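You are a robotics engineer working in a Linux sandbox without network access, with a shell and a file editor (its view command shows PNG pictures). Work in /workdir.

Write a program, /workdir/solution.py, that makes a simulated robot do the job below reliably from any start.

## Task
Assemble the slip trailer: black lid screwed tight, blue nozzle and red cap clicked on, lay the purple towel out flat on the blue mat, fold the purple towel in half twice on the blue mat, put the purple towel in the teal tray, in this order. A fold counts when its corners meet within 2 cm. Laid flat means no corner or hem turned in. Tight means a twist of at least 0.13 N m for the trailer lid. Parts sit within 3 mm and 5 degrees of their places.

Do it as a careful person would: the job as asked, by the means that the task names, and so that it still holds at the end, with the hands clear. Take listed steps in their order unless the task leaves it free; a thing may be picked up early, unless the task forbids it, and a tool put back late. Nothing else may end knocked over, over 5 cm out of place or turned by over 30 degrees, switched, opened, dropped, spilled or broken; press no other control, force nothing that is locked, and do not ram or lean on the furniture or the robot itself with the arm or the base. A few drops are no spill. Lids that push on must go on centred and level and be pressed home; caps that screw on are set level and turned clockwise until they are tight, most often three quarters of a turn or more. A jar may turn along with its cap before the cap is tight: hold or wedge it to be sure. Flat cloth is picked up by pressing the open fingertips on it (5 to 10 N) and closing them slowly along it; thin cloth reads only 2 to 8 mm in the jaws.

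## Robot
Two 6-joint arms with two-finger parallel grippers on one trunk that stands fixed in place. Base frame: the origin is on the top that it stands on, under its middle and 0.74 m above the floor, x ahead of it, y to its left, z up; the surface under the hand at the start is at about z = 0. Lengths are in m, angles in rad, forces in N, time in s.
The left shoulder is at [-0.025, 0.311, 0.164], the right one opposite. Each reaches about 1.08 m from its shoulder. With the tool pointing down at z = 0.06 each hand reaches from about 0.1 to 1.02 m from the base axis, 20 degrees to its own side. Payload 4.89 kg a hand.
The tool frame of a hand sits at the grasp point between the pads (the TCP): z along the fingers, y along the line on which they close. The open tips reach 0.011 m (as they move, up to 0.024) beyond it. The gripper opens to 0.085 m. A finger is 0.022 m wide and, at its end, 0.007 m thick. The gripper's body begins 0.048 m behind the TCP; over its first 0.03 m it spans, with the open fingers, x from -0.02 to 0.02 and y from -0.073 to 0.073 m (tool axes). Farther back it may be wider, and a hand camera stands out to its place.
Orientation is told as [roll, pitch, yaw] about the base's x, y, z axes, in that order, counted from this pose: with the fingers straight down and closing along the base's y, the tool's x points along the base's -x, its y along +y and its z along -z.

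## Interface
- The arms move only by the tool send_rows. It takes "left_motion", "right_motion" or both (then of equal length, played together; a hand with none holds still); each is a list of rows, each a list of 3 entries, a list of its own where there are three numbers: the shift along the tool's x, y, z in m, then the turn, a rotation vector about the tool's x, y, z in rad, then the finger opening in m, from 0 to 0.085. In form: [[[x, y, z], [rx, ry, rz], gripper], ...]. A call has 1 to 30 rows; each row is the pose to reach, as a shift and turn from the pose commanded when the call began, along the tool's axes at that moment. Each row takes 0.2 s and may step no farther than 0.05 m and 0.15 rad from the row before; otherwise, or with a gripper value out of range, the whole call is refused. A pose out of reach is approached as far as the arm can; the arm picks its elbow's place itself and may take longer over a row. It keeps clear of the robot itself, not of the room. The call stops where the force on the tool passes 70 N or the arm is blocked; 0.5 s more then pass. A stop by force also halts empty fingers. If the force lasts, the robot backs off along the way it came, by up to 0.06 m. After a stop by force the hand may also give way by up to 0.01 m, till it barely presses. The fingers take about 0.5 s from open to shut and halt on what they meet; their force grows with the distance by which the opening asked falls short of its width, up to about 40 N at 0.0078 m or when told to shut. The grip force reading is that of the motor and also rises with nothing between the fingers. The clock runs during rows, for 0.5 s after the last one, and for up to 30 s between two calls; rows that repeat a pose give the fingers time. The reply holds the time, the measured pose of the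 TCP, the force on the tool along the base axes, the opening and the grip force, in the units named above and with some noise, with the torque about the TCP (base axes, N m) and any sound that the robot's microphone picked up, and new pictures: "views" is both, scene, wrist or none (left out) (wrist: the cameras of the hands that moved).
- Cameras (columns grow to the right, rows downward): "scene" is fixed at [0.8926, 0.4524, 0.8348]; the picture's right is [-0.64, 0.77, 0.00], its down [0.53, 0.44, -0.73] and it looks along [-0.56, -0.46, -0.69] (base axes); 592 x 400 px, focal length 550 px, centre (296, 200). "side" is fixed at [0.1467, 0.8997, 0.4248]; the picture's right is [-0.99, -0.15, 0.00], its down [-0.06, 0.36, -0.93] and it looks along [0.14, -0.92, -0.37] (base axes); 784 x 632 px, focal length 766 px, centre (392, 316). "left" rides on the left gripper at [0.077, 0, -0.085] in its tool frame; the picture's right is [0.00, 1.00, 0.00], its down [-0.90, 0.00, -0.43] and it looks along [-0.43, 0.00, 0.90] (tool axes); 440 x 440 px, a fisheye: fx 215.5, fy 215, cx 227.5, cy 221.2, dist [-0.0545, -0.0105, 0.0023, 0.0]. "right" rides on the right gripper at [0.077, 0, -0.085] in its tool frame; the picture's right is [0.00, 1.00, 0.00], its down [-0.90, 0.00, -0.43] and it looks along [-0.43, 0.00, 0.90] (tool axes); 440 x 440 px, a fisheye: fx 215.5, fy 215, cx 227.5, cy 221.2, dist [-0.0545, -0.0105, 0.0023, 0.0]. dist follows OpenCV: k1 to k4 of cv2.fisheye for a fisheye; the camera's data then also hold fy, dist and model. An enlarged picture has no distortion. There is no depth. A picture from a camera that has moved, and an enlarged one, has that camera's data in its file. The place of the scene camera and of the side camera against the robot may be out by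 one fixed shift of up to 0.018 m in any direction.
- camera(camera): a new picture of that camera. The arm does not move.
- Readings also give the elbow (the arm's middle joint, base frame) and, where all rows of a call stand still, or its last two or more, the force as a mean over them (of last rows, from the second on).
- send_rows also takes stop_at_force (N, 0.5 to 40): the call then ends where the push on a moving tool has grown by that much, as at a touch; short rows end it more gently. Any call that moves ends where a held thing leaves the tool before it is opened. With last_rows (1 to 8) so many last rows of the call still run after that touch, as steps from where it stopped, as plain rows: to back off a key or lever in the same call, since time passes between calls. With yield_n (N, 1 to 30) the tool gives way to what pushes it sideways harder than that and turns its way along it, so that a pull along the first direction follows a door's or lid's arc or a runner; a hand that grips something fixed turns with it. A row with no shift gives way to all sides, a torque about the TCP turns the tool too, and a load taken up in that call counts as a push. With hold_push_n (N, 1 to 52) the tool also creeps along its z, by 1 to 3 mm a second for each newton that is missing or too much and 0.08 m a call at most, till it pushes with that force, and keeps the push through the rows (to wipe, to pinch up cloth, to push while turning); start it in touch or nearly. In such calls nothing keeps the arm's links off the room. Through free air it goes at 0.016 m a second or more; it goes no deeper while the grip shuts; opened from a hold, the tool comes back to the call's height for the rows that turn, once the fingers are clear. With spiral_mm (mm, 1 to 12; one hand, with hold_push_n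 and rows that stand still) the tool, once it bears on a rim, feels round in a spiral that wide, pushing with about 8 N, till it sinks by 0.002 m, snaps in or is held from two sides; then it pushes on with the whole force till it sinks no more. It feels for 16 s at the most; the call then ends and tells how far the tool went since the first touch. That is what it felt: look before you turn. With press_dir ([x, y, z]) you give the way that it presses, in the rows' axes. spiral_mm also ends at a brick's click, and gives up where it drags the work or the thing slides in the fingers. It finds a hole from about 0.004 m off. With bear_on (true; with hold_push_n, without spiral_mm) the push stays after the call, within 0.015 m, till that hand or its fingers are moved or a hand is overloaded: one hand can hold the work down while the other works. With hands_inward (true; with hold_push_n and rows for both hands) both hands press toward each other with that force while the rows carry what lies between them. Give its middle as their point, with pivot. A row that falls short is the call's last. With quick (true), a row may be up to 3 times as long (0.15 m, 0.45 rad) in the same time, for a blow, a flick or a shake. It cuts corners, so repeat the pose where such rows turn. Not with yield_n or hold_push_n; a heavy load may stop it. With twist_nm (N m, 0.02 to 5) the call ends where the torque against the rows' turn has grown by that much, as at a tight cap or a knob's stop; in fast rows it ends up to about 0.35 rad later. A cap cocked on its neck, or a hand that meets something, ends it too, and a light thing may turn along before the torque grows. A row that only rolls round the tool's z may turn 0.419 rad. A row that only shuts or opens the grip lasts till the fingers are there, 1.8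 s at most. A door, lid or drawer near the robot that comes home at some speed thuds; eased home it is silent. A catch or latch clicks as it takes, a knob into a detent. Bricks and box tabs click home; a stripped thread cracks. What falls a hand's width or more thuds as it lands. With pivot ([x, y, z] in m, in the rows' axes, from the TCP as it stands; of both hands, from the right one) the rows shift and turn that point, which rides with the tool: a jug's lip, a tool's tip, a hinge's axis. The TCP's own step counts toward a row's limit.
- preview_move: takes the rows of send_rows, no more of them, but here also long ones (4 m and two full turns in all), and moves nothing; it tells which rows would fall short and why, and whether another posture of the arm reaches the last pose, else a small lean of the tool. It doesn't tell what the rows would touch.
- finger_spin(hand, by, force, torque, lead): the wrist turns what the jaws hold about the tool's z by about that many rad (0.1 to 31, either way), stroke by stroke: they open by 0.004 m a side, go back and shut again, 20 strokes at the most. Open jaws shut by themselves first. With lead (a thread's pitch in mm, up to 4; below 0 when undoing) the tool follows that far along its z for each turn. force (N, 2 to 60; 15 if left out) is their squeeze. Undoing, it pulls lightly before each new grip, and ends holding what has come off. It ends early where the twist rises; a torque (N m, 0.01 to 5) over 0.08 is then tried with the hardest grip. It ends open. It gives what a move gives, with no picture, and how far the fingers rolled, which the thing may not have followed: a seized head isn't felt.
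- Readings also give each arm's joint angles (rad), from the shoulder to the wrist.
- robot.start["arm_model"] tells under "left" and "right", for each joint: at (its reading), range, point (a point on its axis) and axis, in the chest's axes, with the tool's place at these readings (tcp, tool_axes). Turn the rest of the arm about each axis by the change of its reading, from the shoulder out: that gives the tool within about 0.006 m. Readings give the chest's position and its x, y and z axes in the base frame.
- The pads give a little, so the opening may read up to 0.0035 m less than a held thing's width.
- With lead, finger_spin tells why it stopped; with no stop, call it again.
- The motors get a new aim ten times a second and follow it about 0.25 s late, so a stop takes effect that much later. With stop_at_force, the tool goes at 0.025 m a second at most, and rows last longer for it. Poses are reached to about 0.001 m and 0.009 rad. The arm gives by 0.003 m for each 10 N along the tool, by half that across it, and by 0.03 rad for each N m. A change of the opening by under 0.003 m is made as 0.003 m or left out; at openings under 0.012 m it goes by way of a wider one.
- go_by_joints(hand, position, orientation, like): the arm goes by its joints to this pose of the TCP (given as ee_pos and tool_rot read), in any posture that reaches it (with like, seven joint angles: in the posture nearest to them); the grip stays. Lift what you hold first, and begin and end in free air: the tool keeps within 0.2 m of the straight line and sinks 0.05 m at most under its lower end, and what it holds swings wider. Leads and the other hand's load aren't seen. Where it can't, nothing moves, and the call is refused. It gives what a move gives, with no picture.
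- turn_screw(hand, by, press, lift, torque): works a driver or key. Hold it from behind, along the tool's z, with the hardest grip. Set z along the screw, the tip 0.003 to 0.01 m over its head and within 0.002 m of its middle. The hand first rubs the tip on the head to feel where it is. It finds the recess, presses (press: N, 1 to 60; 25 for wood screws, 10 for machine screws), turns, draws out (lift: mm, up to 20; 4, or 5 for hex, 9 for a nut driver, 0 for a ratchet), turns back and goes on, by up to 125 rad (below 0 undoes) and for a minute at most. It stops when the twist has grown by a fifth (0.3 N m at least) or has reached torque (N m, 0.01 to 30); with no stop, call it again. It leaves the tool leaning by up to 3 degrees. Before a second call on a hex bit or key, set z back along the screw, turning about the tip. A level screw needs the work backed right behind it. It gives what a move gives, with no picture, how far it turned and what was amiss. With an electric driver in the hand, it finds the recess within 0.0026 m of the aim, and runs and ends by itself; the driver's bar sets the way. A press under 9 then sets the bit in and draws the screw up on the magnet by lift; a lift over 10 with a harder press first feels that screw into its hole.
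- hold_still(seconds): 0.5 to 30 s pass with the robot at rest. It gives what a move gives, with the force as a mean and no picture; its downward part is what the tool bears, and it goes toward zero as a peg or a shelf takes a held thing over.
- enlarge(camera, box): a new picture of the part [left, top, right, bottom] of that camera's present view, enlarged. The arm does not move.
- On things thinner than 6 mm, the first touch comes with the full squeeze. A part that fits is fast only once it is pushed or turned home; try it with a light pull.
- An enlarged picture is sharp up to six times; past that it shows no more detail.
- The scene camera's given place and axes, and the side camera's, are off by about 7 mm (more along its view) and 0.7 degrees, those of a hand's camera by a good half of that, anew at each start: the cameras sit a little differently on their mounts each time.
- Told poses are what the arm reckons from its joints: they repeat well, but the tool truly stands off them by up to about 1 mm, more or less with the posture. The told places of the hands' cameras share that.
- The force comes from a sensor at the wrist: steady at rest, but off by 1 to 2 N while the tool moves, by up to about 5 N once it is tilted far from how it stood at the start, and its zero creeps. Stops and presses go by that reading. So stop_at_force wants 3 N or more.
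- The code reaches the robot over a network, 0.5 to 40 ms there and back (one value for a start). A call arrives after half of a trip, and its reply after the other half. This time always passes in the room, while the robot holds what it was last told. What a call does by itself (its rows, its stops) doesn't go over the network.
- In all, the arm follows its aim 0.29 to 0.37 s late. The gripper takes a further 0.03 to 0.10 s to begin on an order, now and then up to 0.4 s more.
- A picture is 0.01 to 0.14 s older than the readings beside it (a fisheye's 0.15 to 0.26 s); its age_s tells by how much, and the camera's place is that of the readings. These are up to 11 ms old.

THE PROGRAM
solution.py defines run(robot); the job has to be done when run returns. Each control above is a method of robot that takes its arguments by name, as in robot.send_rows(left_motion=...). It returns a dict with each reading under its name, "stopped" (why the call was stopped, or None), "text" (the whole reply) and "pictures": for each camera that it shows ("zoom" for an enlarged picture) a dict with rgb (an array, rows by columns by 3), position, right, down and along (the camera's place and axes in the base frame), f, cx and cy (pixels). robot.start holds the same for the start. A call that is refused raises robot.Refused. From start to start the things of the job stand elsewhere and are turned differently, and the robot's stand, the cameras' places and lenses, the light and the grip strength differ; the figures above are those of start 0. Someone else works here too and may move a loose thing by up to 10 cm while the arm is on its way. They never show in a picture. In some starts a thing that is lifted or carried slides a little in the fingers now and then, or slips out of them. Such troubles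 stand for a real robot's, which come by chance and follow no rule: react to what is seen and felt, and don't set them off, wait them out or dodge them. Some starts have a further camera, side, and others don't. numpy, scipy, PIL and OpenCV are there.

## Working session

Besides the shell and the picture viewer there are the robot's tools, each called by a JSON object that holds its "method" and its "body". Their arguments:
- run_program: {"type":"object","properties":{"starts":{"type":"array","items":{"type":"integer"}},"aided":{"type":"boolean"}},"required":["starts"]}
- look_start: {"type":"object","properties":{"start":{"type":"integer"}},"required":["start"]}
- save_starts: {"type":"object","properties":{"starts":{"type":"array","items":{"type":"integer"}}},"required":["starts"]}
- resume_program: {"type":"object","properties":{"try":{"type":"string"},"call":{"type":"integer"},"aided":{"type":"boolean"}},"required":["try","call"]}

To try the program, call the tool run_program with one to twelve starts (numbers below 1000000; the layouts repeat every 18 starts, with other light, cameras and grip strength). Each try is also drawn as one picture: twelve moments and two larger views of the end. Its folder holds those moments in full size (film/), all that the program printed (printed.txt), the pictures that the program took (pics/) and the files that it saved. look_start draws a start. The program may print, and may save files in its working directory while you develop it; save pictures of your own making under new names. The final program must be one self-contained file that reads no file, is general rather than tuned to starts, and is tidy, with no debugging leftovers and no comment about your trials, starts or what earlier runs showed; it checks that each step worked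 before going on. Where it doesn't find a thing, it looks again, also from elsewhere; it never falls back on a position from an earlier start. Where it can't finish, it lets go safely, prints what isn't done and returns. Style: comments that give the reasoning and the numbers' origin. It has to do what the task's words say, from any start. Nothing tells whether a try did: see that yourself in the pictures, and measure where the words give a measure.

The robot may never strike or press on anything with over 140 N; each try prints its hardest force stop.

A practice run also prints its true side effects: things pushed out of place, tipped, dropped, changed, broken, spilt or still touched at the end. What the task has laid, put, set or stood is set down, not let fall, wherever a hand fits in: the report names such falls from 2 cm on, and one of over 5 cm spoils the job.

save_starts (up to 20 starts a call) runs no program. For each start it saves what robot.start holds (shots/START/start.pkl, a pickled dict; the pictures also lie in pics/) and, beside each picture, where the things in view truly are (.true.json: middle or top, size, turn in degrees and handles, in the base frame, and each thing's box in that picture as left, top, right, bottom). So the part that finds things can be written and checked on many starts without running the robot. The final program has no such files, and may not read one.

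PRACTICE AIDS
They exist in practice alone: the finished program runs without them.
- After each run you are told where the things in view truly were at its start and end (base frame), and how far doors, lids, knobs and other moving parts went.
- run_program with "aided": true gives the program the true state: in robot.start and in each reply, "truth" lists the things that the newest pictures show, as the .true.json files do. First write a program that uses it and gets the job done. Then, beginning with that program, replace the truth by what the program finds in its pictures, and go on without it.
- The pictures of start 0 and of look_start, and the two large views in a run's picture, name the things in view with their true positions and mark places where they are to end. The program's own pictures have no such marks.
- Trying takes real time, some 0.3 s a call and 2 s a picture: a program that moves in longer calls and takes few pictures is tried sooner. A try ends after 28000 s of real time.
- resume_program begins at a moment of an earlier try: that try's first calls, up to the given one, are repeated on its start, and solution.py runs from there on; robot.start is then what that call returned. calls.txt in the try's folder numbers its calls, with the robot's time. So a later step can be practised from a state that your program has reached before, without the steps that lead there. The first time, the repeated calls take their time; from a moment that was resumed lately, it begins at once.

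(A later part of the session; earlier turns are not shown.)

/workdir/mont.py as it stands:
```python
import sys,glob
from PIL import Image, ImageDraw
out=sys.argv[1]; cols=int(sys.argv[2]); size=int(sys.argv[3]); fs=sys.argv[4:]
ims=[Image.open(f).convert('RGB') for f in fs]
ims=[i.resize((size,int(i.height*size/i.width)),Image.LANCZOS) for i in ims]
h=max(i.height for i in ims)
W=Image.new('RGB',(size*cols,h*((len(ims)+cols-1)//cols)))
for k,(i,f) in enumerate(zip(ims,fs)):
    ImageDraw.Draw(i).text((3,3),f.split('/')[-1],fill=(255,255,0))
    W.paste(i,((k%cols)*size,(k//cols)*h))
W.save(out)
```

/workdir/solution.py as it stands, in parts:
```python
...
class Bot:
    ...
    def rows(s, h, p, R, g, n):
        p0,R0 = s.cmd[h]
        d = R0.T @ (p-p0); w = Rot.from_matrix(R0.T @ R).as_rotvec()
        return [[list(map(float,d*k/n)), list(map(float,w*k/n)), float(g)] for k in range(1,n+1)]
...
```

View /workdir/v/m.png

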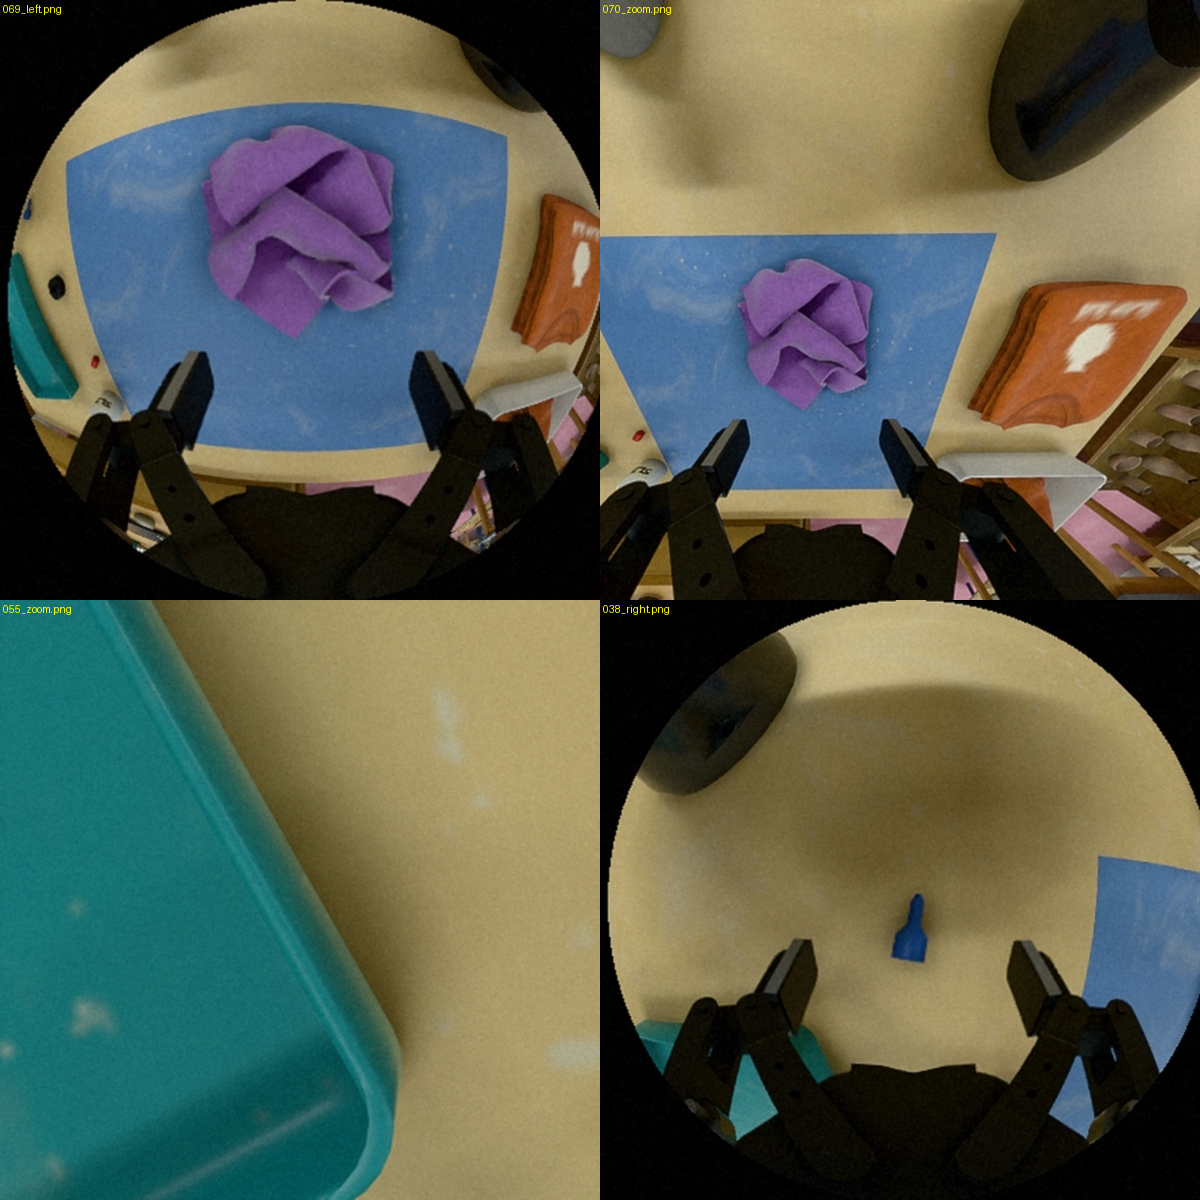

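```bash
cd /workdir
cat > src/base0.py <<'EOF'
import math, time, pickle, re
import numpy as np, cv2
from scipy.spatial.transform import Rotation as Rot
np.set_printoptions(precision=4, suppress=True, linewidth=200)
DOWN = np.diag([-1.0, 1.0, -1.0]); UP=np.array([0,0,1.0])
def rpy_to_R(rpy): return Rot.from_euler('xyz', rpy).as_matrix() @ DOWN
def R_to_rpy(R): return Rot.from_matrix(R @ DOWN).as_euler('xyz')
def rv(v): return Rot.from_rotvec(v).as_matrix()
def log(R): return Rot.from_matrix(R).as_rotvec()
def Rz(a): return rv([0,0,a])
def Ry(a): return rv([0,a,0])
def Rx(a): return rv([a,0,0])
def down(yaw=0.0, pitch=0.0, roll=0.0): return Rz(yaw) @ Ry(pitch) @ Rx(roll) @ DOWN
def V(*a): return np.array(a,float)
def unit(v): return np.asarray(v,float)/np.linalg.norm(v)
class Bot:
    def __init__(s, robot):
        s.r = robot; s.last = robot.start; s.grip = {}
        for h in ('left','right'):
            g=s.last[h+'_finger_gap']
            s.grip[h] = 0.0 if s.last[h+'_finger_force']>10 else min(0.085, g)
    def pose(s, h): return np.array(s.last[h+'_ee_pos']), rpy_to_R(s.last[h+'_tool_rot'])
    def p(s,h): return s.pose(h)[0]
    def R(s,h): return s.pose(h)[1]
    def path(s, ways, step=0.04, turn=0.13, hold=0, **kw):
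        """ways: hand -> list of (p,R,g), None keeps"""
        poses={h:[] for h in ways}; cur={h:(*s.pose(h),s.grip[h]) for h in ways}
        for i in range(len(next(iter(ways.values())))):
            nxt={h:tuple(c if v is None else (np.array(v,float) if k<2 else v) for k,(c,v) in enumerate(zip(cur[h],(list(ways[h][i])+[None,None])[:3]))) for h in ways}
            w={h:log(cur[h][1].T@nxt[h][1]) for h in ways}
            n=max([1]+[max(math.ceil(np.linalg.norm(nxt[h][0]-cur[h][0])/step), math.ceil(np.linalg.norm(w[h])/turn)) for h in ways])
            for h in ways:
                for k in range(1,n+1):
                    poses[h].append((cur[h][0]+(nxt[h][0]-cur[h][0])*k/n, cur[h][1]@rv(w[h]*k/n), nxt[h][2]))
            cur=nxt
        for h in ways: poses[h]+=[poses[h][-1]]*hold
        N=len(poses[h]); ch=math.ceil(N/math.ceil(N/30))
        for a in range(0,N,ch):
            args={}
            for h in ways:
                p0,R0=s.pose(h)
                args[h+'_motion']=[[(R0.T@(p-p0)).tolist(), log(R0.T@R).tolist(), float(g)] for p,R,g in poses[h][a:a+ch]]
                s.grip[h]=poses[h][a:a+ch][-1][2]
            s.last=s.r.send_rows(**args,**kw)
            err=max(np.linalg.norm(s.p(h)-poses[h][a:a+ch][-1][0]) for h in ways)
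            for h in ways: s.log(h)
            if s.last['stopped'] or err>0.008:
                s.extra(); return s.last
        return s.last
    def extra(s):
        print('   >>',[l for l in s.last['text'].split('\n') if not re.match(r'(left_|right_|chest|time|left joints|right joints)',l)])
    def move(s,h,p=None,R=None,g=None,**kw): return s.path({h:[(p,R,g)]},**kw)
    def rel(s, rows, **kw):
        """rows: hand -> list of (shift in base axes, g)"""
        args={}
        for h,rs in rows.items():
            R=s.R(h); args[h+'_motion']=[[(R.T@np.array(d,float)).tolist(),[0,0,0],float(g)] for d,g in rs]; s.grip[h]=rs[-1][1]
        s.last=s.r.send_rows(**args,**kw)
        for h in rows: s.log(h)
        s.extra(); return s.last
    def call(s,name,h=None,**kw):
        if h: kw['hand']=h
        s.last=getattr(s.r,name)(**kw)
        for k in ([h] if h else ['left','right']): s.log(k)
        s.extra(); return s.last
    def log(s,h):
        l=s.last
        print(h[0], 't',l['time'], l[h+'_ee_pos'], l[h+'_tool_rot'], 'F',l[h+'_contact_force'],'T',l[h+'_torque'],'gap',l[h+'_finger_gap'],l[h+'_finger_force'], l['stopped'] or '')
    def pic(s, cam):
        o = s.r.camera(camera=cam); s.tr=o; return o['pictures'][cam]
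    def zoom(s, cam, box):
        o = s.r.enlarge(camera=cam, box=[int(b) for b in box]); s.tr=o; return o['pictures']['zoom']
    def cam(s,h):
        pp,RR=s.pose(h)
        return dict(position=pp+RR@V(0.077,0,-0.085),right=RR[:,1],down=RR@V(-0.903,0,-0.43),along=RR@V(-0.43,0,0.903),f=215.5,fy=215,cx=227.5,cy=221.2,dist=[-0.0545,-0.0105,0.0023,0],model='fisheye')
    def zoom_at(s,h,P,w):
        u=np.clip(project(s.cam(h),P),w,440-w); return s.zoom(h,[u[0]-w,u[1]-w,u[0]+w,u[1]+w])
def project(pic, P):
    P=np.asarray(P,float); d=P-pic['position']
    x,y,z = d@pic['right'], d@pic['down'], d@pic['along']
    if pic.get('model')=='fisheye':
        r=np.hypot(x,y)+1e-12; t=np.arctan2(r,z); k=pic['dist']
        td=t*(1+k[0]*t**2+k[1]*t**4+k[2]*t**6+k[3]*t**8)
        return np.stack([pic['cx']+pic['f']*td*x/r, pic['cy']+pic['fy']*td*y/r],-1)
    return np.stack([pic['cx']+pic['f']*x/z, pic['cy']+pic.get('fy',pic['f'])*y/z],-1)
def truth(o, name):
    r=[x for x in o['truth'] if x['name']==name]
    return r[-1] if r else None
def towel(b,cam='scene'):
    b.pic(cam); t=truth(b.tr,'purple towel'); print('TOWEL',t and {k:t.get(k) for k in ('own_corners','lies_open','top_z')}); return t
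EOF
cat > exp/e2.py <<'EOF'
def run(robot):
    b=Bot(robot); t=truth(robot.start,'purple towel'); C=np.array(t['own_corners'])
    o=robot.preview_move(right_motion=[[[0.25,0.25,0.3],[0,0,0],0.08],[[0.35,0.25,0.33],[0,0,0],0.08]])
    print({k:v for k,v in o.items()})
    c=C[2]+V(-0.018,0.002,0)
    b.path({'left':[(V(c[0],c[1],0.15),down(),0.04),(V(c[0],c[1],0.04),None,None)]})
    b.zoom_at('left',c,80)
    b.move('left',V(c[0],c[1],0.0),stop_at_force=4,step=0.01)
    b.rel({'left':[([0,0,0],g) for g in (0.04,0.04,0.035,0.03,0.025,0.02,0.015,0.01,0.005,0,0,0)]},hold_push_n=6)
    b.zoom_at('left',c,80)
    b.move('left',b.p('left')+V(0,0,0.03),step=0.01)
    b.zoom_at('left',c,80)
    towel(b)
    b.move('left',b.p('left')+V(0.15,0,0.0),step=0.02)
    towel(b); b.pic('side')
    b.move('left',V(0.45,0.1,0.5),step=0.03)
    b.call('hold_still',seconds=1)
    towel(b); b.pic('side')
    b.move('left',V(0.62,0.1,0.40),step=0.03)
    b.move('left',V(0.25,0.1,0.04),step=0.03)
    towel(b); b.pic('side')
    b.move('left',g=0.04,hold=2)
    b.move('left',V(0.42,0.1,0.3))
    towel(b,'left')
EOF
cat src/base0.py exp/e2.py > solution.py
```

```text
(no output)
```

{"method": "run_program", "body": {"starts": [2], "aided": true}}

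```text
start 2: the program ran to its end; ended at 31 s after 23 calls; force stops 0; side effects: none; picture: runs/003_start2/film.png
truly, at the start (base frame, m): slip trailer bottle middle [0.579, -0.176, 0.042], turned -90.0 degrees; trailer lid middle [0.358, -0.207, 0.013], turned -66.0 degrees; trailer nozzle middle [0.222, -0.265, 0.007], turned 170.0 degrees; nozzle cap middle [0.487, -0.168, 0.008], turned 136.0 degrees; purple towel middle [0.3, 0.172, 0.021], its own corners [[0.219, 0.154, 0.003], [0.323, 0.248, 0.004], [0.432, 0.155, 0.003], [0.239, 0.074, 0.003]], 29% lying open; blue mat top [0.42, 0.125, 0.0], turned -90.0 degrees; teal tray top [0.451, -0.405, 0.004], turned -76.0 degrees; teal tray middle [0.451, -0.405, 0.02], turned 14.0 degrees
truly, at the end (base frame, m): slip trailer bottle middle [0.579, -0.176, 0.042], turned -90.0 degrees; trailer lid middle [0.358, -0.207, 0.013], turned -66.0 degrees; trailer nozzle middle [0.222, -0.265, 0.007], turned 170.0 degrees; nozzle cap middle [0.487, -0.168, 0.008], turned 136.0 degrees; purple towel middle [0.411, 0.092, 0.012], its own corners [[0.392, 0.118, 0.003], [0.445, 0.114, 0.02], [0.196, 0.142, 0.024], [0.578, 0.085, 0.003]], 37% lying open; blue mat top [0.42, 0.125, 0.0], turned -90.0 degrees; teal tray top [0.451, -0.405, 0.004], turned -76.0 degrees; teal tray middle [0.451, -0.405, 0.02], turned 14.0 degrees
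4], 'yaw': 14.0, 'tilt': 0, 'foot_top_z': [0.0, 0.04]}], 'pictures': {}}
l t 2.9 [0.4134, 0.1572, 0.0402] [0.0, 0.002, 0.0] F [-0.2, -0.4, 0.4] T [0.05, -0.03, 0.01] gap 0.04 0.1 
l t 4.4 [0.4147, 0.1567, 0.0255] [-0.004, 0.0, 0.0] F [-0.1, -0.2, 3.2] T [0.02, 0.02, 0.01] gap 0.04 0.5 stopped in row 3 (left hand): the force on the tool changed by as much as was asked; the commanded pose now lies on the row's line, as far along as the tool got
   >> ["stopped in row 3 (left hand): the force on the tool changed by as much as was asked; the commanded pose now lies on the row's line, as far along as the tool got"]
l t 12.5 [0.4144, 0.1565, 0.0267] [-0.002, 0.003, 0.0] F [-0.6, 0.4, 6.9] T [-0.01, 0.12, -0.01] gap 0.0047 11.7 
   >> []
l t 13.7 [0.4141, 0.1565, 0.0554] [-0.002, 0.002, 0.0] F [0.0, -0.2, -0.2] T [0.04, 0.0, -0.03] gap 0.0047 11.7 
TOWEL {'own_corners': [[0.219, 0.154, 0.003], [0.323, 0.248, 0.004], [0.432, 0.157, 0.039], [0.238, 0.074, 0.003]], 'lies_open': 0.28, 'top_z': 0.061}
l t 15.9 [0.5645, 0.1569, 0.0556] [0.0, -0.002, 0.0] F [-0.6, -0.3, 0.3] T [0.04, -0.04, -0.01] gap 0.0047 11.9 
TOWEL {'own_corners': [[0.232, 0.144, 0.003], [0.342, 0.25, 0.004], [0.583, 0.158, 0.04], [0.324, 0.043, 0.009]], 'lies_open': 0.42, 'top_z': 0.048}
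l t 19.8 [0.4507, 0.1004, 0.5001] [0.0, -0.005, 0.0] F [-0.1, -0.4, -0.6] T [0.05, -0.02, -0.01] gap 0.0047 11.3 
l t 21.3 [0.4507, 0.1004, 0.5004] [0.0, -0.003, 0.0] F [0.1, -0.2, -0.7] T [0.03, -0.01, -0.01] gap 0.0047 11.7 
r t 21.3 [0.4401, -0.5483, 0.3431] [0.0, -0.002, -0.002] F [0.0, 0.0, 0.3] T [0.0, 0.01, -0.01] gap 0.0853 0.1 
   >> []
TOWEL {'own_corners': [[0.374, 0.128, 0.024], [0.483, 0.13, 0.255], [0.469, 0.101, 0.484], [0.492, 0.129, 0.121]], 'lies_open': 0.12, 'top_z': 0.485}
l t 23.3 [0.6199, 0.0996, 0.399] [0.0, 0.002, 0.0] F [-0.2, -0.6, -0.1] T [0.08, -0.05, 0.0] gap 0.0047 11.2 
l t 27.6 [0.2505, 0.0999, 0.0401] [0.0, -0.002, 0.0] F [0.7, -0.3, 1.2] T [0.06, 0.01, 0.01] gap 0.0047 10.8 
TOWEL {'own_corners': [[0.392, 0.118, 0.003], [0.444, 0.114, 0.02], [0.269, 0.101, 0.024], [0.577, 0.085, 0.003]], 'lies_open': 0.36, 'top_z': 0.044}
l t 29.0 [0.2505, 0.0999, 0.0401] [0.0, -0.002, 0.0] F [-0.1, -0.5, 0.5] T [0.08, 0.01, 0.02] gap 0.04 0.1 
l t 31.2 [0.4207, 0.0998, 0.2986] [0.0, 0.0, 0.0] F [-0.4, -0.2, 0.3] T [0.02, -0.06, -0.01] gap 0.04 0.0 
TOWEL {'own_corners': [[0.392, 0.118, 0.003], [0.445, 0.114, 0.02], [0.196, 0.142, 0.024], [0.578, 0.085, 0.003]], 'lies_open': 0.37, 'top_z': 0.043}
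```

```bash
cd /workdir; R=$(ls -d runs/* | tail -1); cat $R/printed.txt | cut -c1-900; python3 mont.py v/m.png 4 450 $(ls $R/pics/*.png | grep -v 000_)
```

```text
{'stopped': None, 'text': "right hand would fall short: row 1, 2 (row 1: the arm would meet the robot's body; short by 0.123 m and 0.0 rad; no clear posture reaches the last pose from here)", 'right hand would fall short': "row 1, 2 (row 1: the arm would meet the robot's body; short by 0.123 m and 0.0 rad; no clear posture reaches the last pose from here)", 'truth': [{'name': 'slip trailer bottle', 'centre': [0.579, -0.176, 0.042], 'size': [0.052, 0.052, 0.084], 'yaw': -90.0, 'tilt': 0, 'foot_top_z': [0.0, 0.084]}, {'name': 'trailer lid', 'centre': [0.358, -0.207, 0.013], 'size': [0.035, 0.035, 0.025], 'yaw': -66.0, 'tilt': 0, 'foot_top_z': [0.0, 0.025]}, {'name': 'trailer nozzle', 'centre': [0.222, -0.265, 0.007], 'size': [0.018, 0.018, 0.034], 'yaw': 170.0, 'tilt': 107, 'foot_top_z': [-0.007, 0.021]}, {'name': 'nozzle cap', 'centre': [0.487, -0.168, 0.008], 'size': [0.015, 0.015, 0.02]
l t 2.9 [0.4134, 0.1572, 0.0402] [0.0, 0.002, 0.0] F [-0.2, -0.4, 0.4] T [0.05, -0.03, 0.01] gap 0.04 0.1 
l t 4.4 [0.4147, 0.1567, 0.0255] [-0.004, 0.0, 0.0] F [-0.1, -0.2, 3.2] T [0.02, 0.02, 0.01] gap 0.04 0.5 stopped in row 3 (left hand): the force on the tool changed by as much as was asked; the commanded pose now lies on the row's line, as far along as the tool got
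   >> ["stopped in row 3 (left hand): the force on the tool changed by as much as was asked; the commanded pose now lies on the row's line, as far along as the tool got"]
l t 12.5 [0.4144, 0.1565, 0.0267] [-0.002, 0.003, 0.0] F [-0.6, 0.4, 6.9] T [-0.01, 0.12, -0.01] gap 0.0047 11.7 
   >> []
l t 13.7 [0.4141, 0.1565, 0.0554] [-0.002, 0.002, 0.0] F [0.0, -0.2, -0.2] T [0.04, 0.0, -0.03] gap 0.0047 11.7 
TOWEL {'own_corners': [[0.219, 0.154, 0.003], [0.323, 0.248, 0.004], [0.432, 0.157, 0.039], [0.238, 0.074, 0.003]], 'lies_open': 0.28, 'top_z': 0.061}
l t 15.9 [0.5645, 0.1569, 0.0556] [0.0, -0.002, 0.0] F [-0.6, -0.3, 0.3] T [0.04, -0.04, -0.01] gap 0.0047 11.9 
TOWEL {'own_corners': [[0.232, 0.144, 0.003], [0.342, 0.25, 0.004], [0.583, 0.158, 0.04], [0.324, 0.043, 0.009]], 'lies_open': 0.42, 'top_z': 0.048}
l t 19.8 [0.4507, 0.1004, 0.5001] [0.0, -0.005, 0.0] F [-0.1, -0.4, -0.6] T [0.05, -0.02, -0.01] gap 0.0047 11.3 
l t 21.3 [0.4507, 0.1004, 0.5004] [0.0, -0.003, 0.0] F [0.1, -0.2, -0.7] T [0.03, -0.01, -0.01] gap 0.0047 11.7 
r t 21.3 [0.4401, -0.5483, 0.3431] [0.0, -0.002, -0.002] F [0.0, 0.0, 0.3] T [0.0, 0.01, -0.01] gap 0.0853 0.1 
   >> []
TOWEL {'own_corners': [[0.374, 0.128, 0.024], [0.483, 0.13, 0.255], [0.469, 0.101, 0.484], [0.492, 0.129, 0.121]], 'lies_open': 0.12, 'top_z': 0.485}
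l t 23.3 [0.6199, 0.0996, 0.399] [0.0, 0.002, 0.0] F [-0.2, -0.6, -0.1] T [0.08, -0.05, 0.0] gap 0.0047 11.2 
l t 27.6 [0.2505, 0.0999, 0.0401] [0.0, -0.002, 0.0] F [0.7, -0.3, 1.2] T [0.06, 0.01, 0.01] gap 0.0047 10.8 
TOWEL {'own_corners': [[0.392, 0.118, 0.003], [0.444, 0.114, 0.02], [0.269, 0.101, 0.024], [0.577, 0.085, 0.003]], 'lies_open': 0.36, 'top_z': 0.044}
l t 29.0 [0.2505, 0.0999, 0.0401] [0.0, -0.002, 0.0] F [-0.1, -0.5, 0.5] T [0.08, 0.01, 0.02] gap 0.04 0.1 
l t 31.2 [0.4207, 0.0998, 0.2986] [0.0, 0.0, 0.0] F [-0.4, -0.2, 0.3] T [0.02, -0.06, -0.01] gap 0.04 0.0 
TOWEL {'own_corners': [[0.392, 0.118, 0.003], [0.445, 0.114, 0.02], [0.196, 0.142, 0.024], [0.578, 0.085, 0.003]], 'lies_open': 0.37, 'top_z': 0.043}
```

View /workdir/v/m.png

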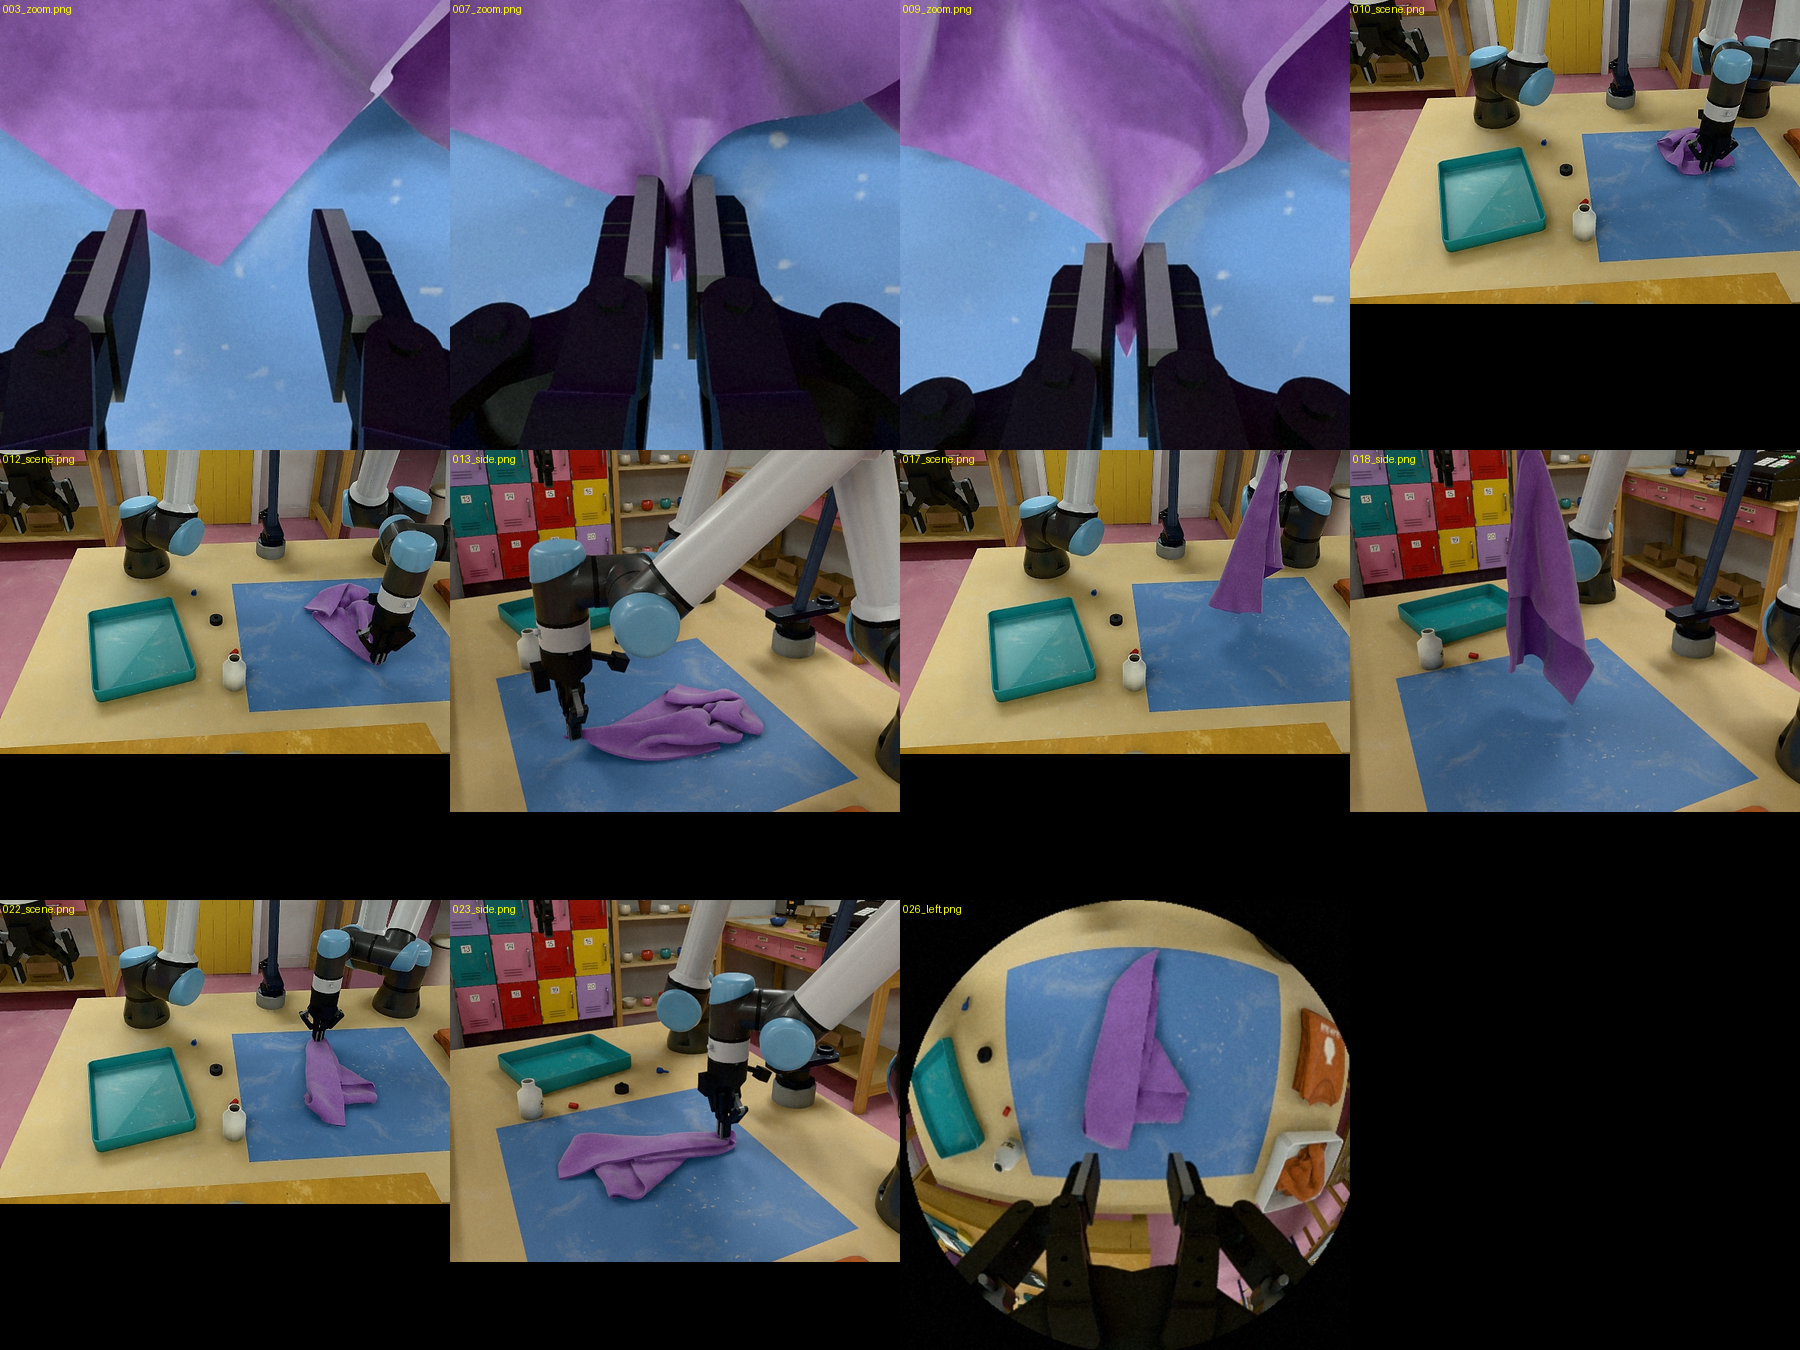

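```bash
cd /workdir; cat >> src/base0.py <<'EOF'
def sweep(b, fns, T, **kw):
    """fns: hand -> f(s) giving (p,R) for s in 0..1; eased over T seconds"""
    n=int(round(T/0.2)); ss=0.5-0.5*np.cos(np.pi*np.arange(1,n+1)/n)
    return b.path({h:[(*f(x),None) for x in ss] for h,f in fns.items()}, step=0.0499, turn=0.149, **kw)
def ease(b, goals, T=None, **kw):
    fns={}; TT=1.2
    for h,(p,R) in goals.items():
        p0,R0=b.pose(h); p=p0 if p is None else np.array(p,float); w=log(R0.T@(R0 if R is None else R))
        fns[h]=(lambda x,p0=p0,R0=R0,p=p,w=w:(p0+(p-p0)*x,R0@rv(w*x)))
        TT=max(TT,np.linalg.norm(p-p0)/0.13,np.linalg.norm(w)/0.45)
    return sweep(b,fns,T or TT,**kw)
def pinch(b, spots, g=0.04, push=6, ztouch=0.036):
    b.path({h:[(V(*b.p(h)[:2],max(0.16,b.p(h)[2])),None,g),(V(c[0],c[1],0.16),down(y),g),(V(c[0],c[1],ztouch),None,None)] for h,(c,y) in spots.items()})
    for h,(c,y) in spots.items():
        b.move(h,V(c[0],c[1],0.01),down(y),stop_at_force=3,step=0.01)
        b.rel({h:[([0,0,0],x) for x in (g,g,*np.arange(g-0.007,0.0119,-0.007),0,0)]},hold_push_n=push)
def overview(b,h='left',p=(0.42,0.125,0.38)):
    b.move(h,V(*p),down(),0.085); return towel(b,h)
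EOF
cat > exp/e3.py <<'EOF'
def run(robot):
    b=Bot(robot); t=truth(robot.start,'purple towel'); C=np.array(t['own_corners']); M=np.array(truth(robot.start,'blue mat')['top'])
    pinch(b,{'left':(C[2]+V(-0.02,0.002,0),0.0)})
    ease(b,{'left':(V(0.33,0.16,0.52),None)})
    ease(b,{'left':(M+V(-0.02,-0.14,0.52),down(np.pi/2))})
    ease(b,{'left':(M+V(-0.02,-0.14,0.47),None)})
    towel(b)
    p0=b.p('left')
    sweep(b,{'left':lambda s:(p0+V(0,0.40*s,-0.36*s**1.2),down(np.pi/2))},4)
    t=towel(b); C=np.array(t['own_corners'])
    b.move('right',V(M[0],M[1]-0.15,0.25),down(-np.pi/2),0.04); b.pic('right')
    d=unit((C[0]-b.p('left'))*V(1,1,0))
    pinch(b,{'right':(C[0]-0.022*d,math.atan2(d[1],d[0]))})
    b.pic('right')
    ease(b,{'left':(M+V(0.12,0.23,0.3),down(np.pi/2)),'right':(M+V(0.12,-0.17,0.3),down(-np.pi/2))})
    towel(b)
    for k in range(4):
        b.move('right',b.p('right')+V(0,-0.012,0),hold=3); b.log('left')
        if abs(b.last['right_contact_force'][1])>2: break
    towel(b); b.pic('side')
    ease(b,{h:(b.p(h)*V(1,1,0)+V(0,0,0.235),None) for h in ('left','right')})
    ease(b,{h:(b.p(h)*V(1,1,0)+V(-0.26,0,0.035),None) for h in ('left','right')},T=3)
    towel(b)
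    b.path({h:[(None,None,0.04)] for h in ('left','right')},hold=2)
    b.path({h:[(b.p(h)+V(0,0,0.2),None,0.04)] for h in ('left','right')})
    b.move('right',V(0.42,-0.3,0.3),down())
    overview(b)
EOF
cat src/base0.py exp/e3.py > solution.py
cat > last.sh <<'EOF'
#!/bin/bash
# montage of the last run's pictures: last.sh COLS SIZE [grep pattern]
R=$(ls -d /workdir/runs/* | tail -1); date; echo $R
python3 /workdir/mont.py /workdir/v/m.png ${1:-4} ${2:-400} $(ls $R/pics/*.png | grep -v /000_ | grep -E "${3:-.}")
EOF
chmod +x last.sh
```

```text
(no output)
```

{"method": "run_program", "body": {"starts": [2], "aided": true}}

```text
start 2: the program ran to its end; ended at 56 s after 31 calls; force stops 0; side effects: none; picture: runs/004_start2/film.png
truly, at the start (base frame, m): slip trailer bottle middle [0.579, -0.176, 0.042], turned -90.0 degrees; trailer lid middle [0.358, -0.207, 0.013], turned -66.0 degrees; trailer nozzle middle [0.222, -0.265, 0.007], turned 170.0 degrees; nozzle cap middle [0.487, -0.168, 0.008], turned 136.0 degrees; purple towel middle [0.3, 0.172, 0.021], its own corners [[0.219, 0.154, 0.003], [0.323, 0.248, 0.004], [0.432, 0.155, 0.003], [0.239, 0.074, 0.003]], 29% lying open; blue mat top [0.42, 0.125, 0.0], turned -90.0 degrees; teal tray top [0.451, -0.405, 0.004], turned -76.0 degrees; teal tray middle [0.451, -0.405, 0.02], turned 14.0 degrees
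truly, at the end (base frame, m): slip trailer bottle middle [0.579, -0.176, 0.042], turned -90.0 degrees; trailer lid middle [0.358, -0.207, 0.013], turned -66.0 degrees; trailer nozzle middle [0.222, -0.265, 0.007], turned 170.0 degrees; nozzle cap middle [0.487, -0.168, 0.008], turned 136.0 degrees; purple towel middle [0.338, 0.129, 0.006], its own corners [[0.27, -0.115, 0.007], [0.478, 0.217, 0.003], [0.273, 0.374, 0.018], [0.469, 0.039, 0.012]], 58% lying open; blue mat top [0.42, 0.125, 0.0], turned -90.0 degrees; teal tray top [0.451, -0.405, 0.004], turned -76.0 degrees; teal tray middle [0.451, -0.405, 0.02], turned 14.0 degrees
04, 1.573] F [0.0, -0.3, -0.4] T [0.0, -0.01, -0.12] gap 0.004 39.1 
r t 37.7 [0.5379, -0.0684, 0.2989] [0.005, 0.001, -1.562] F [-0.3, 0.3, -0.3] T [-0.03, -0.03, 0.0] gap 0.0056 10.0 
l t 37.7 [0.5395, 0.3545, 0.2993] [-0.002, 0.004, 1.573] F [0.1, -0.5, -0.4] T [0.01, 0.0, -0.11] gap 0.004 39.6 
r t 39.1 [0.5383, -0.0803, 0.2987] [0.005, 0.001, -1.562] F [0.1, 0.9, -0.5] T [-0.1, 0.04, 0.02] gap 0.0056 9.3 
l t 39.1 [0.5395, 0.3545, 0.2993] [-0.002, 0.004, 1.573] F [-0.3, -0.5, -0.6] T [0.0, -0.05, -0.11] gap 0.004 39.9 
r t 40.5 [0.5382, -0.093, 0.298] [0.005, 0.001, -1.562] F [0.1, 0.4, -0.8] T [0.02, 0.01, 0.02] gap 0.0056 9.5 
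l t 40.5 [0.5395, 0.3545, 0.2993] [-0.002, 0.004, 1.573] F [0.0, -0.5, -0.3] T [-0.01, -0.02, -0.12] gap 0.004 40.1 
TOWEL {'own_corners': [[0.538, -0.111, 0.279], [0.524, 0.22, 0.073], [0.539, 0.376, 0.283], [0.544, 0.038, 0.084]], 'lies_open': 0.16, 'top_z': 0.284}
l t 42.4 [0.5399, 0.3545, 0.2352] [-0.002, 0.004, 1.573] F [0.1, -0.6, 0.2] T [0.0, -0.01, -0.09] gap 0.004 39.6 
r t 42.4 [0.5383, -0.0931, 0.2353] [0.005, 0.001, -1.562] F [0.4, 0.3, -0.1] T [0.06, 0.04, 0.02] gap 0.0056 9.2 
l t 46.4 [0.2889, 0.3563, 0.0432] [-0.003, -0.004, 1.57] F [0.1, -0.5, 0.6] T [0.02, -0.04, -0.09] gap 0.004 40.0 
r t 46.4 [0.2808, -0.093, 0.0378] [0.009, 0.002, -1.571] F [0.7, 0.2, 1.4] T [0.06, 0.01, 0.04] gap 0.0043 39.3 
   >> ["left hand out of reach, approached as far as the arm can: row 14 (row 14: the arm would meet the robot's body; short by 0.008 m and 0.0 rad)"]
TOWEL {'own_corners': [[0.28, -0.111, 0.019], [0.478, 0.217, 0.003], [0.289, 0.378, 0.027], [0.469, 0.039, 0.012]], 'lies_open': 0.56, 'top_z': 0.028}
l t 47.8 [0.2881, 0.3562, 0.0431] [-0.003, -0.004, 1.57] F [0.2, -0.1, 0.5] T [0.02, 0.01, 0.01] gap 0.04 0.1 
r t 47.8 [0.2807, -0.0931, 0.0378] [0.009, 0.002, -1.571] F [0.3, -0.1, 0.3] T [0.0, 0.05, 0.01] gap 0.0403 0.1 
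l t 49.4 [0.2885, 0.3566, 0.2425] [-0.005, -0.006, 1.57] F [0.1, -0.1, -0.3] T [0.02, 0.01, -0.01] gap 0.04 0.0 
r t 49.4 [0.2817, -0.0919, 0.2375] [0.007, 0.0, -1.571] F [-0.2, -0.3, -1.0] T [0.02, -0.02, -0.02] gap 0.0403 0.1 
r t 52.7 [0.4216, -0.2997, 0.2997] [-0.002, 0.0, 0.007] F [-0.7, 0.1, 0.6] T [-0.01, -0.07, -0.01] gap 0.0403 0.0 
l t 56.0 [0.4211, 0.1258, 0.3802] [-0.004, 0.003, 0.002] F [0.0, 0.0, 0.0] T [0.0, -0.01, -0.01] gap 0.0853 0.2 
TOWEL {'own_corners': [[0.27, -0.115, 0.007], [0.478, 0.217, 0.003], [0.273, 0.374, 0.018], [0.469, 0.039, 0.012]], 'lies_open': 0.58, 'top_z': 0.028}
```

```bash
cd /workdir; ./last.sh 3 480
```

```text
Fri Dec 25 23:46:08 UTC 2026
/workdir/runs/004_start2
```

View /workdir/v/m.png

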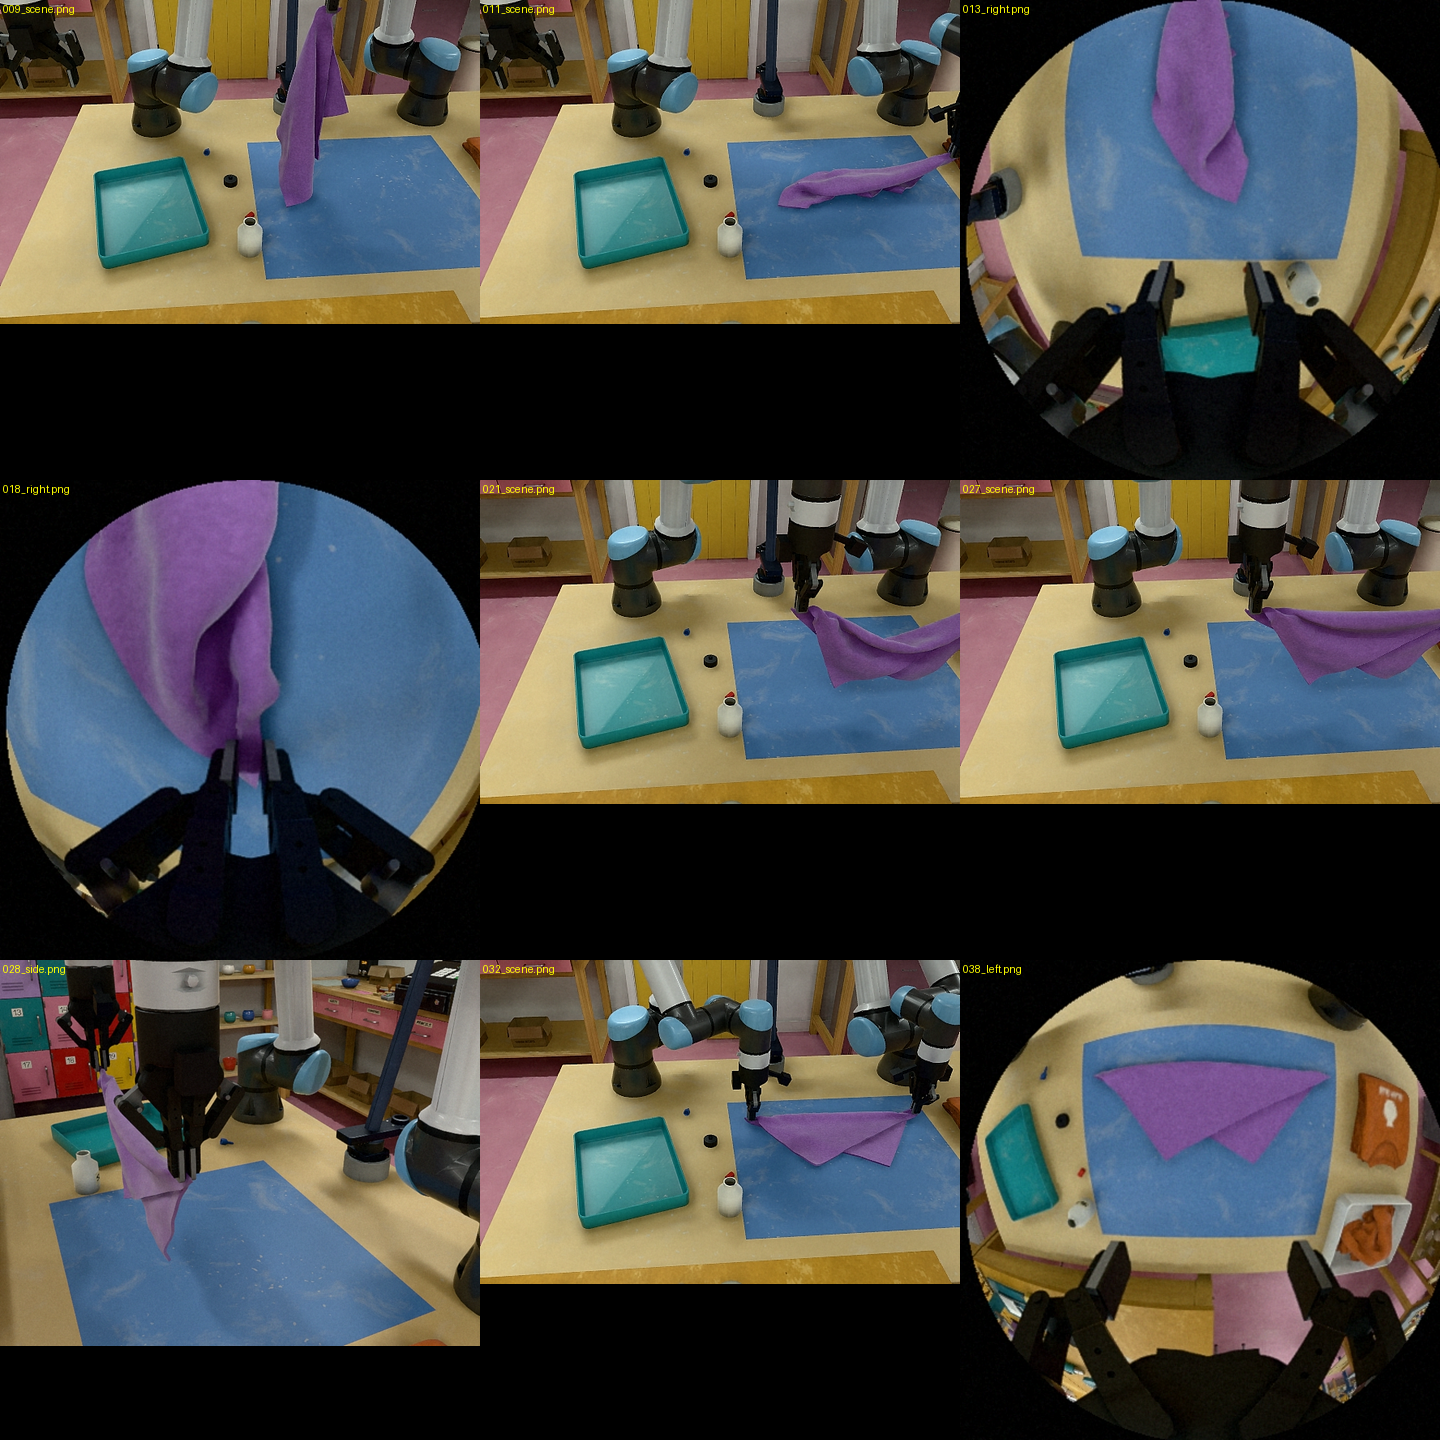

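```bash
cd /workdir; cat >> src/base0.py <<'EOF'
def wrap(a,c=0.0,period=2*np.pi): return c+(a-c+period/2)%period-period/2
def hem_pinch(b, spots, g=0.036, push=6, ztouch=0.036, inset=0.005):
    """spots: hand -> (point on hem, outward unit vector, yaw)"""
    cs={h:(c-n*(inset+g/2),y) for h,(c,n,y) in spots.items()}
    b.path({h:[(V(*b.p(h)[:2],max(0.16,b.p(h)[2])),None,g),(V(c[0],c[1],0.16),down(y),g),(V(c[0],c[1],ztouch),None,None)] for h,(c,y) in cs.items()})
    for h,(c,y) in cs.items():
        n=spots[h][1]
        b.move(h,V(c[0],c[1],0.01),down(y),stop_at_force=3,step=0.01)
        b.rel({h:[(-n*(g-max(x,0.006))/2,x) for x in (g,g,*np.arange(g-0.006,0.0119,-0.006),0,0)]},hold_push_n=push)
def flat(v): return V(v[0],v[1],0)
def perp(v): return V(-v[1],v[0],0)
def ang(v): return math.atan2(v[1],v[0])
def release(b,hs,g=0.04):
    b.path({h:[(None,None,g)] for h in hs},hold=1)
    b.path({h:[(b.p(h)+V(0,0,0.15),None,g)] for h in hs})
BOTH=('left','right')
EOF
cat > exp/e4.py <<'EOF'
def run(robot):
    b=Bot(robot); t=towel(b,'left'); C=np.array(t['own_corners']); M=V(0.42,0.125,0)
    a,c=flat(C[2]),flat(C[3]); e=unit(c-a); n=perp(e)
    if n[0]<0: n=-n
    y=ang(n)
    hem_pinch(b,{'left':(a+e*0.035,n,y-np.pi/2),'right':(c-e*0.022,n,y-np.pi/2)})
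    for h in BOTH: b.zoom_at(h,b.p(h),90)
    span=np.linalg.norm(b.p('left')-b.p('right'))
    ease(b,{h:(flat(b.p(h))+V(-0.03,0,0.34),None) for h in BOTH})
    ease(b,{'left':(M+V(-0.09,span/2,0.33),down(-np.pi/2)),'right':(M+V(-0.09,-span/2,0.33),down(-np.pi/2))})
    towel(b); b.pic('side')
    ease(b,{h:(flat(b.p(h))+V(0,0,0.27),None) for h in BOTH})
    ease(b,{h:(flat(b.p(h))+V(0.27,0,0.035),None) for h in BOTH},T=3.6)
    towel(b)
    release(b,BOTH)
    b.move('right',V(0.42,-0.3,0.3),down())
    t=overview(b); C=np.array(t['own_corners'])
EOF
cat src/base0.py exp/e4.py > solution.py
```

```text
(no output)
```

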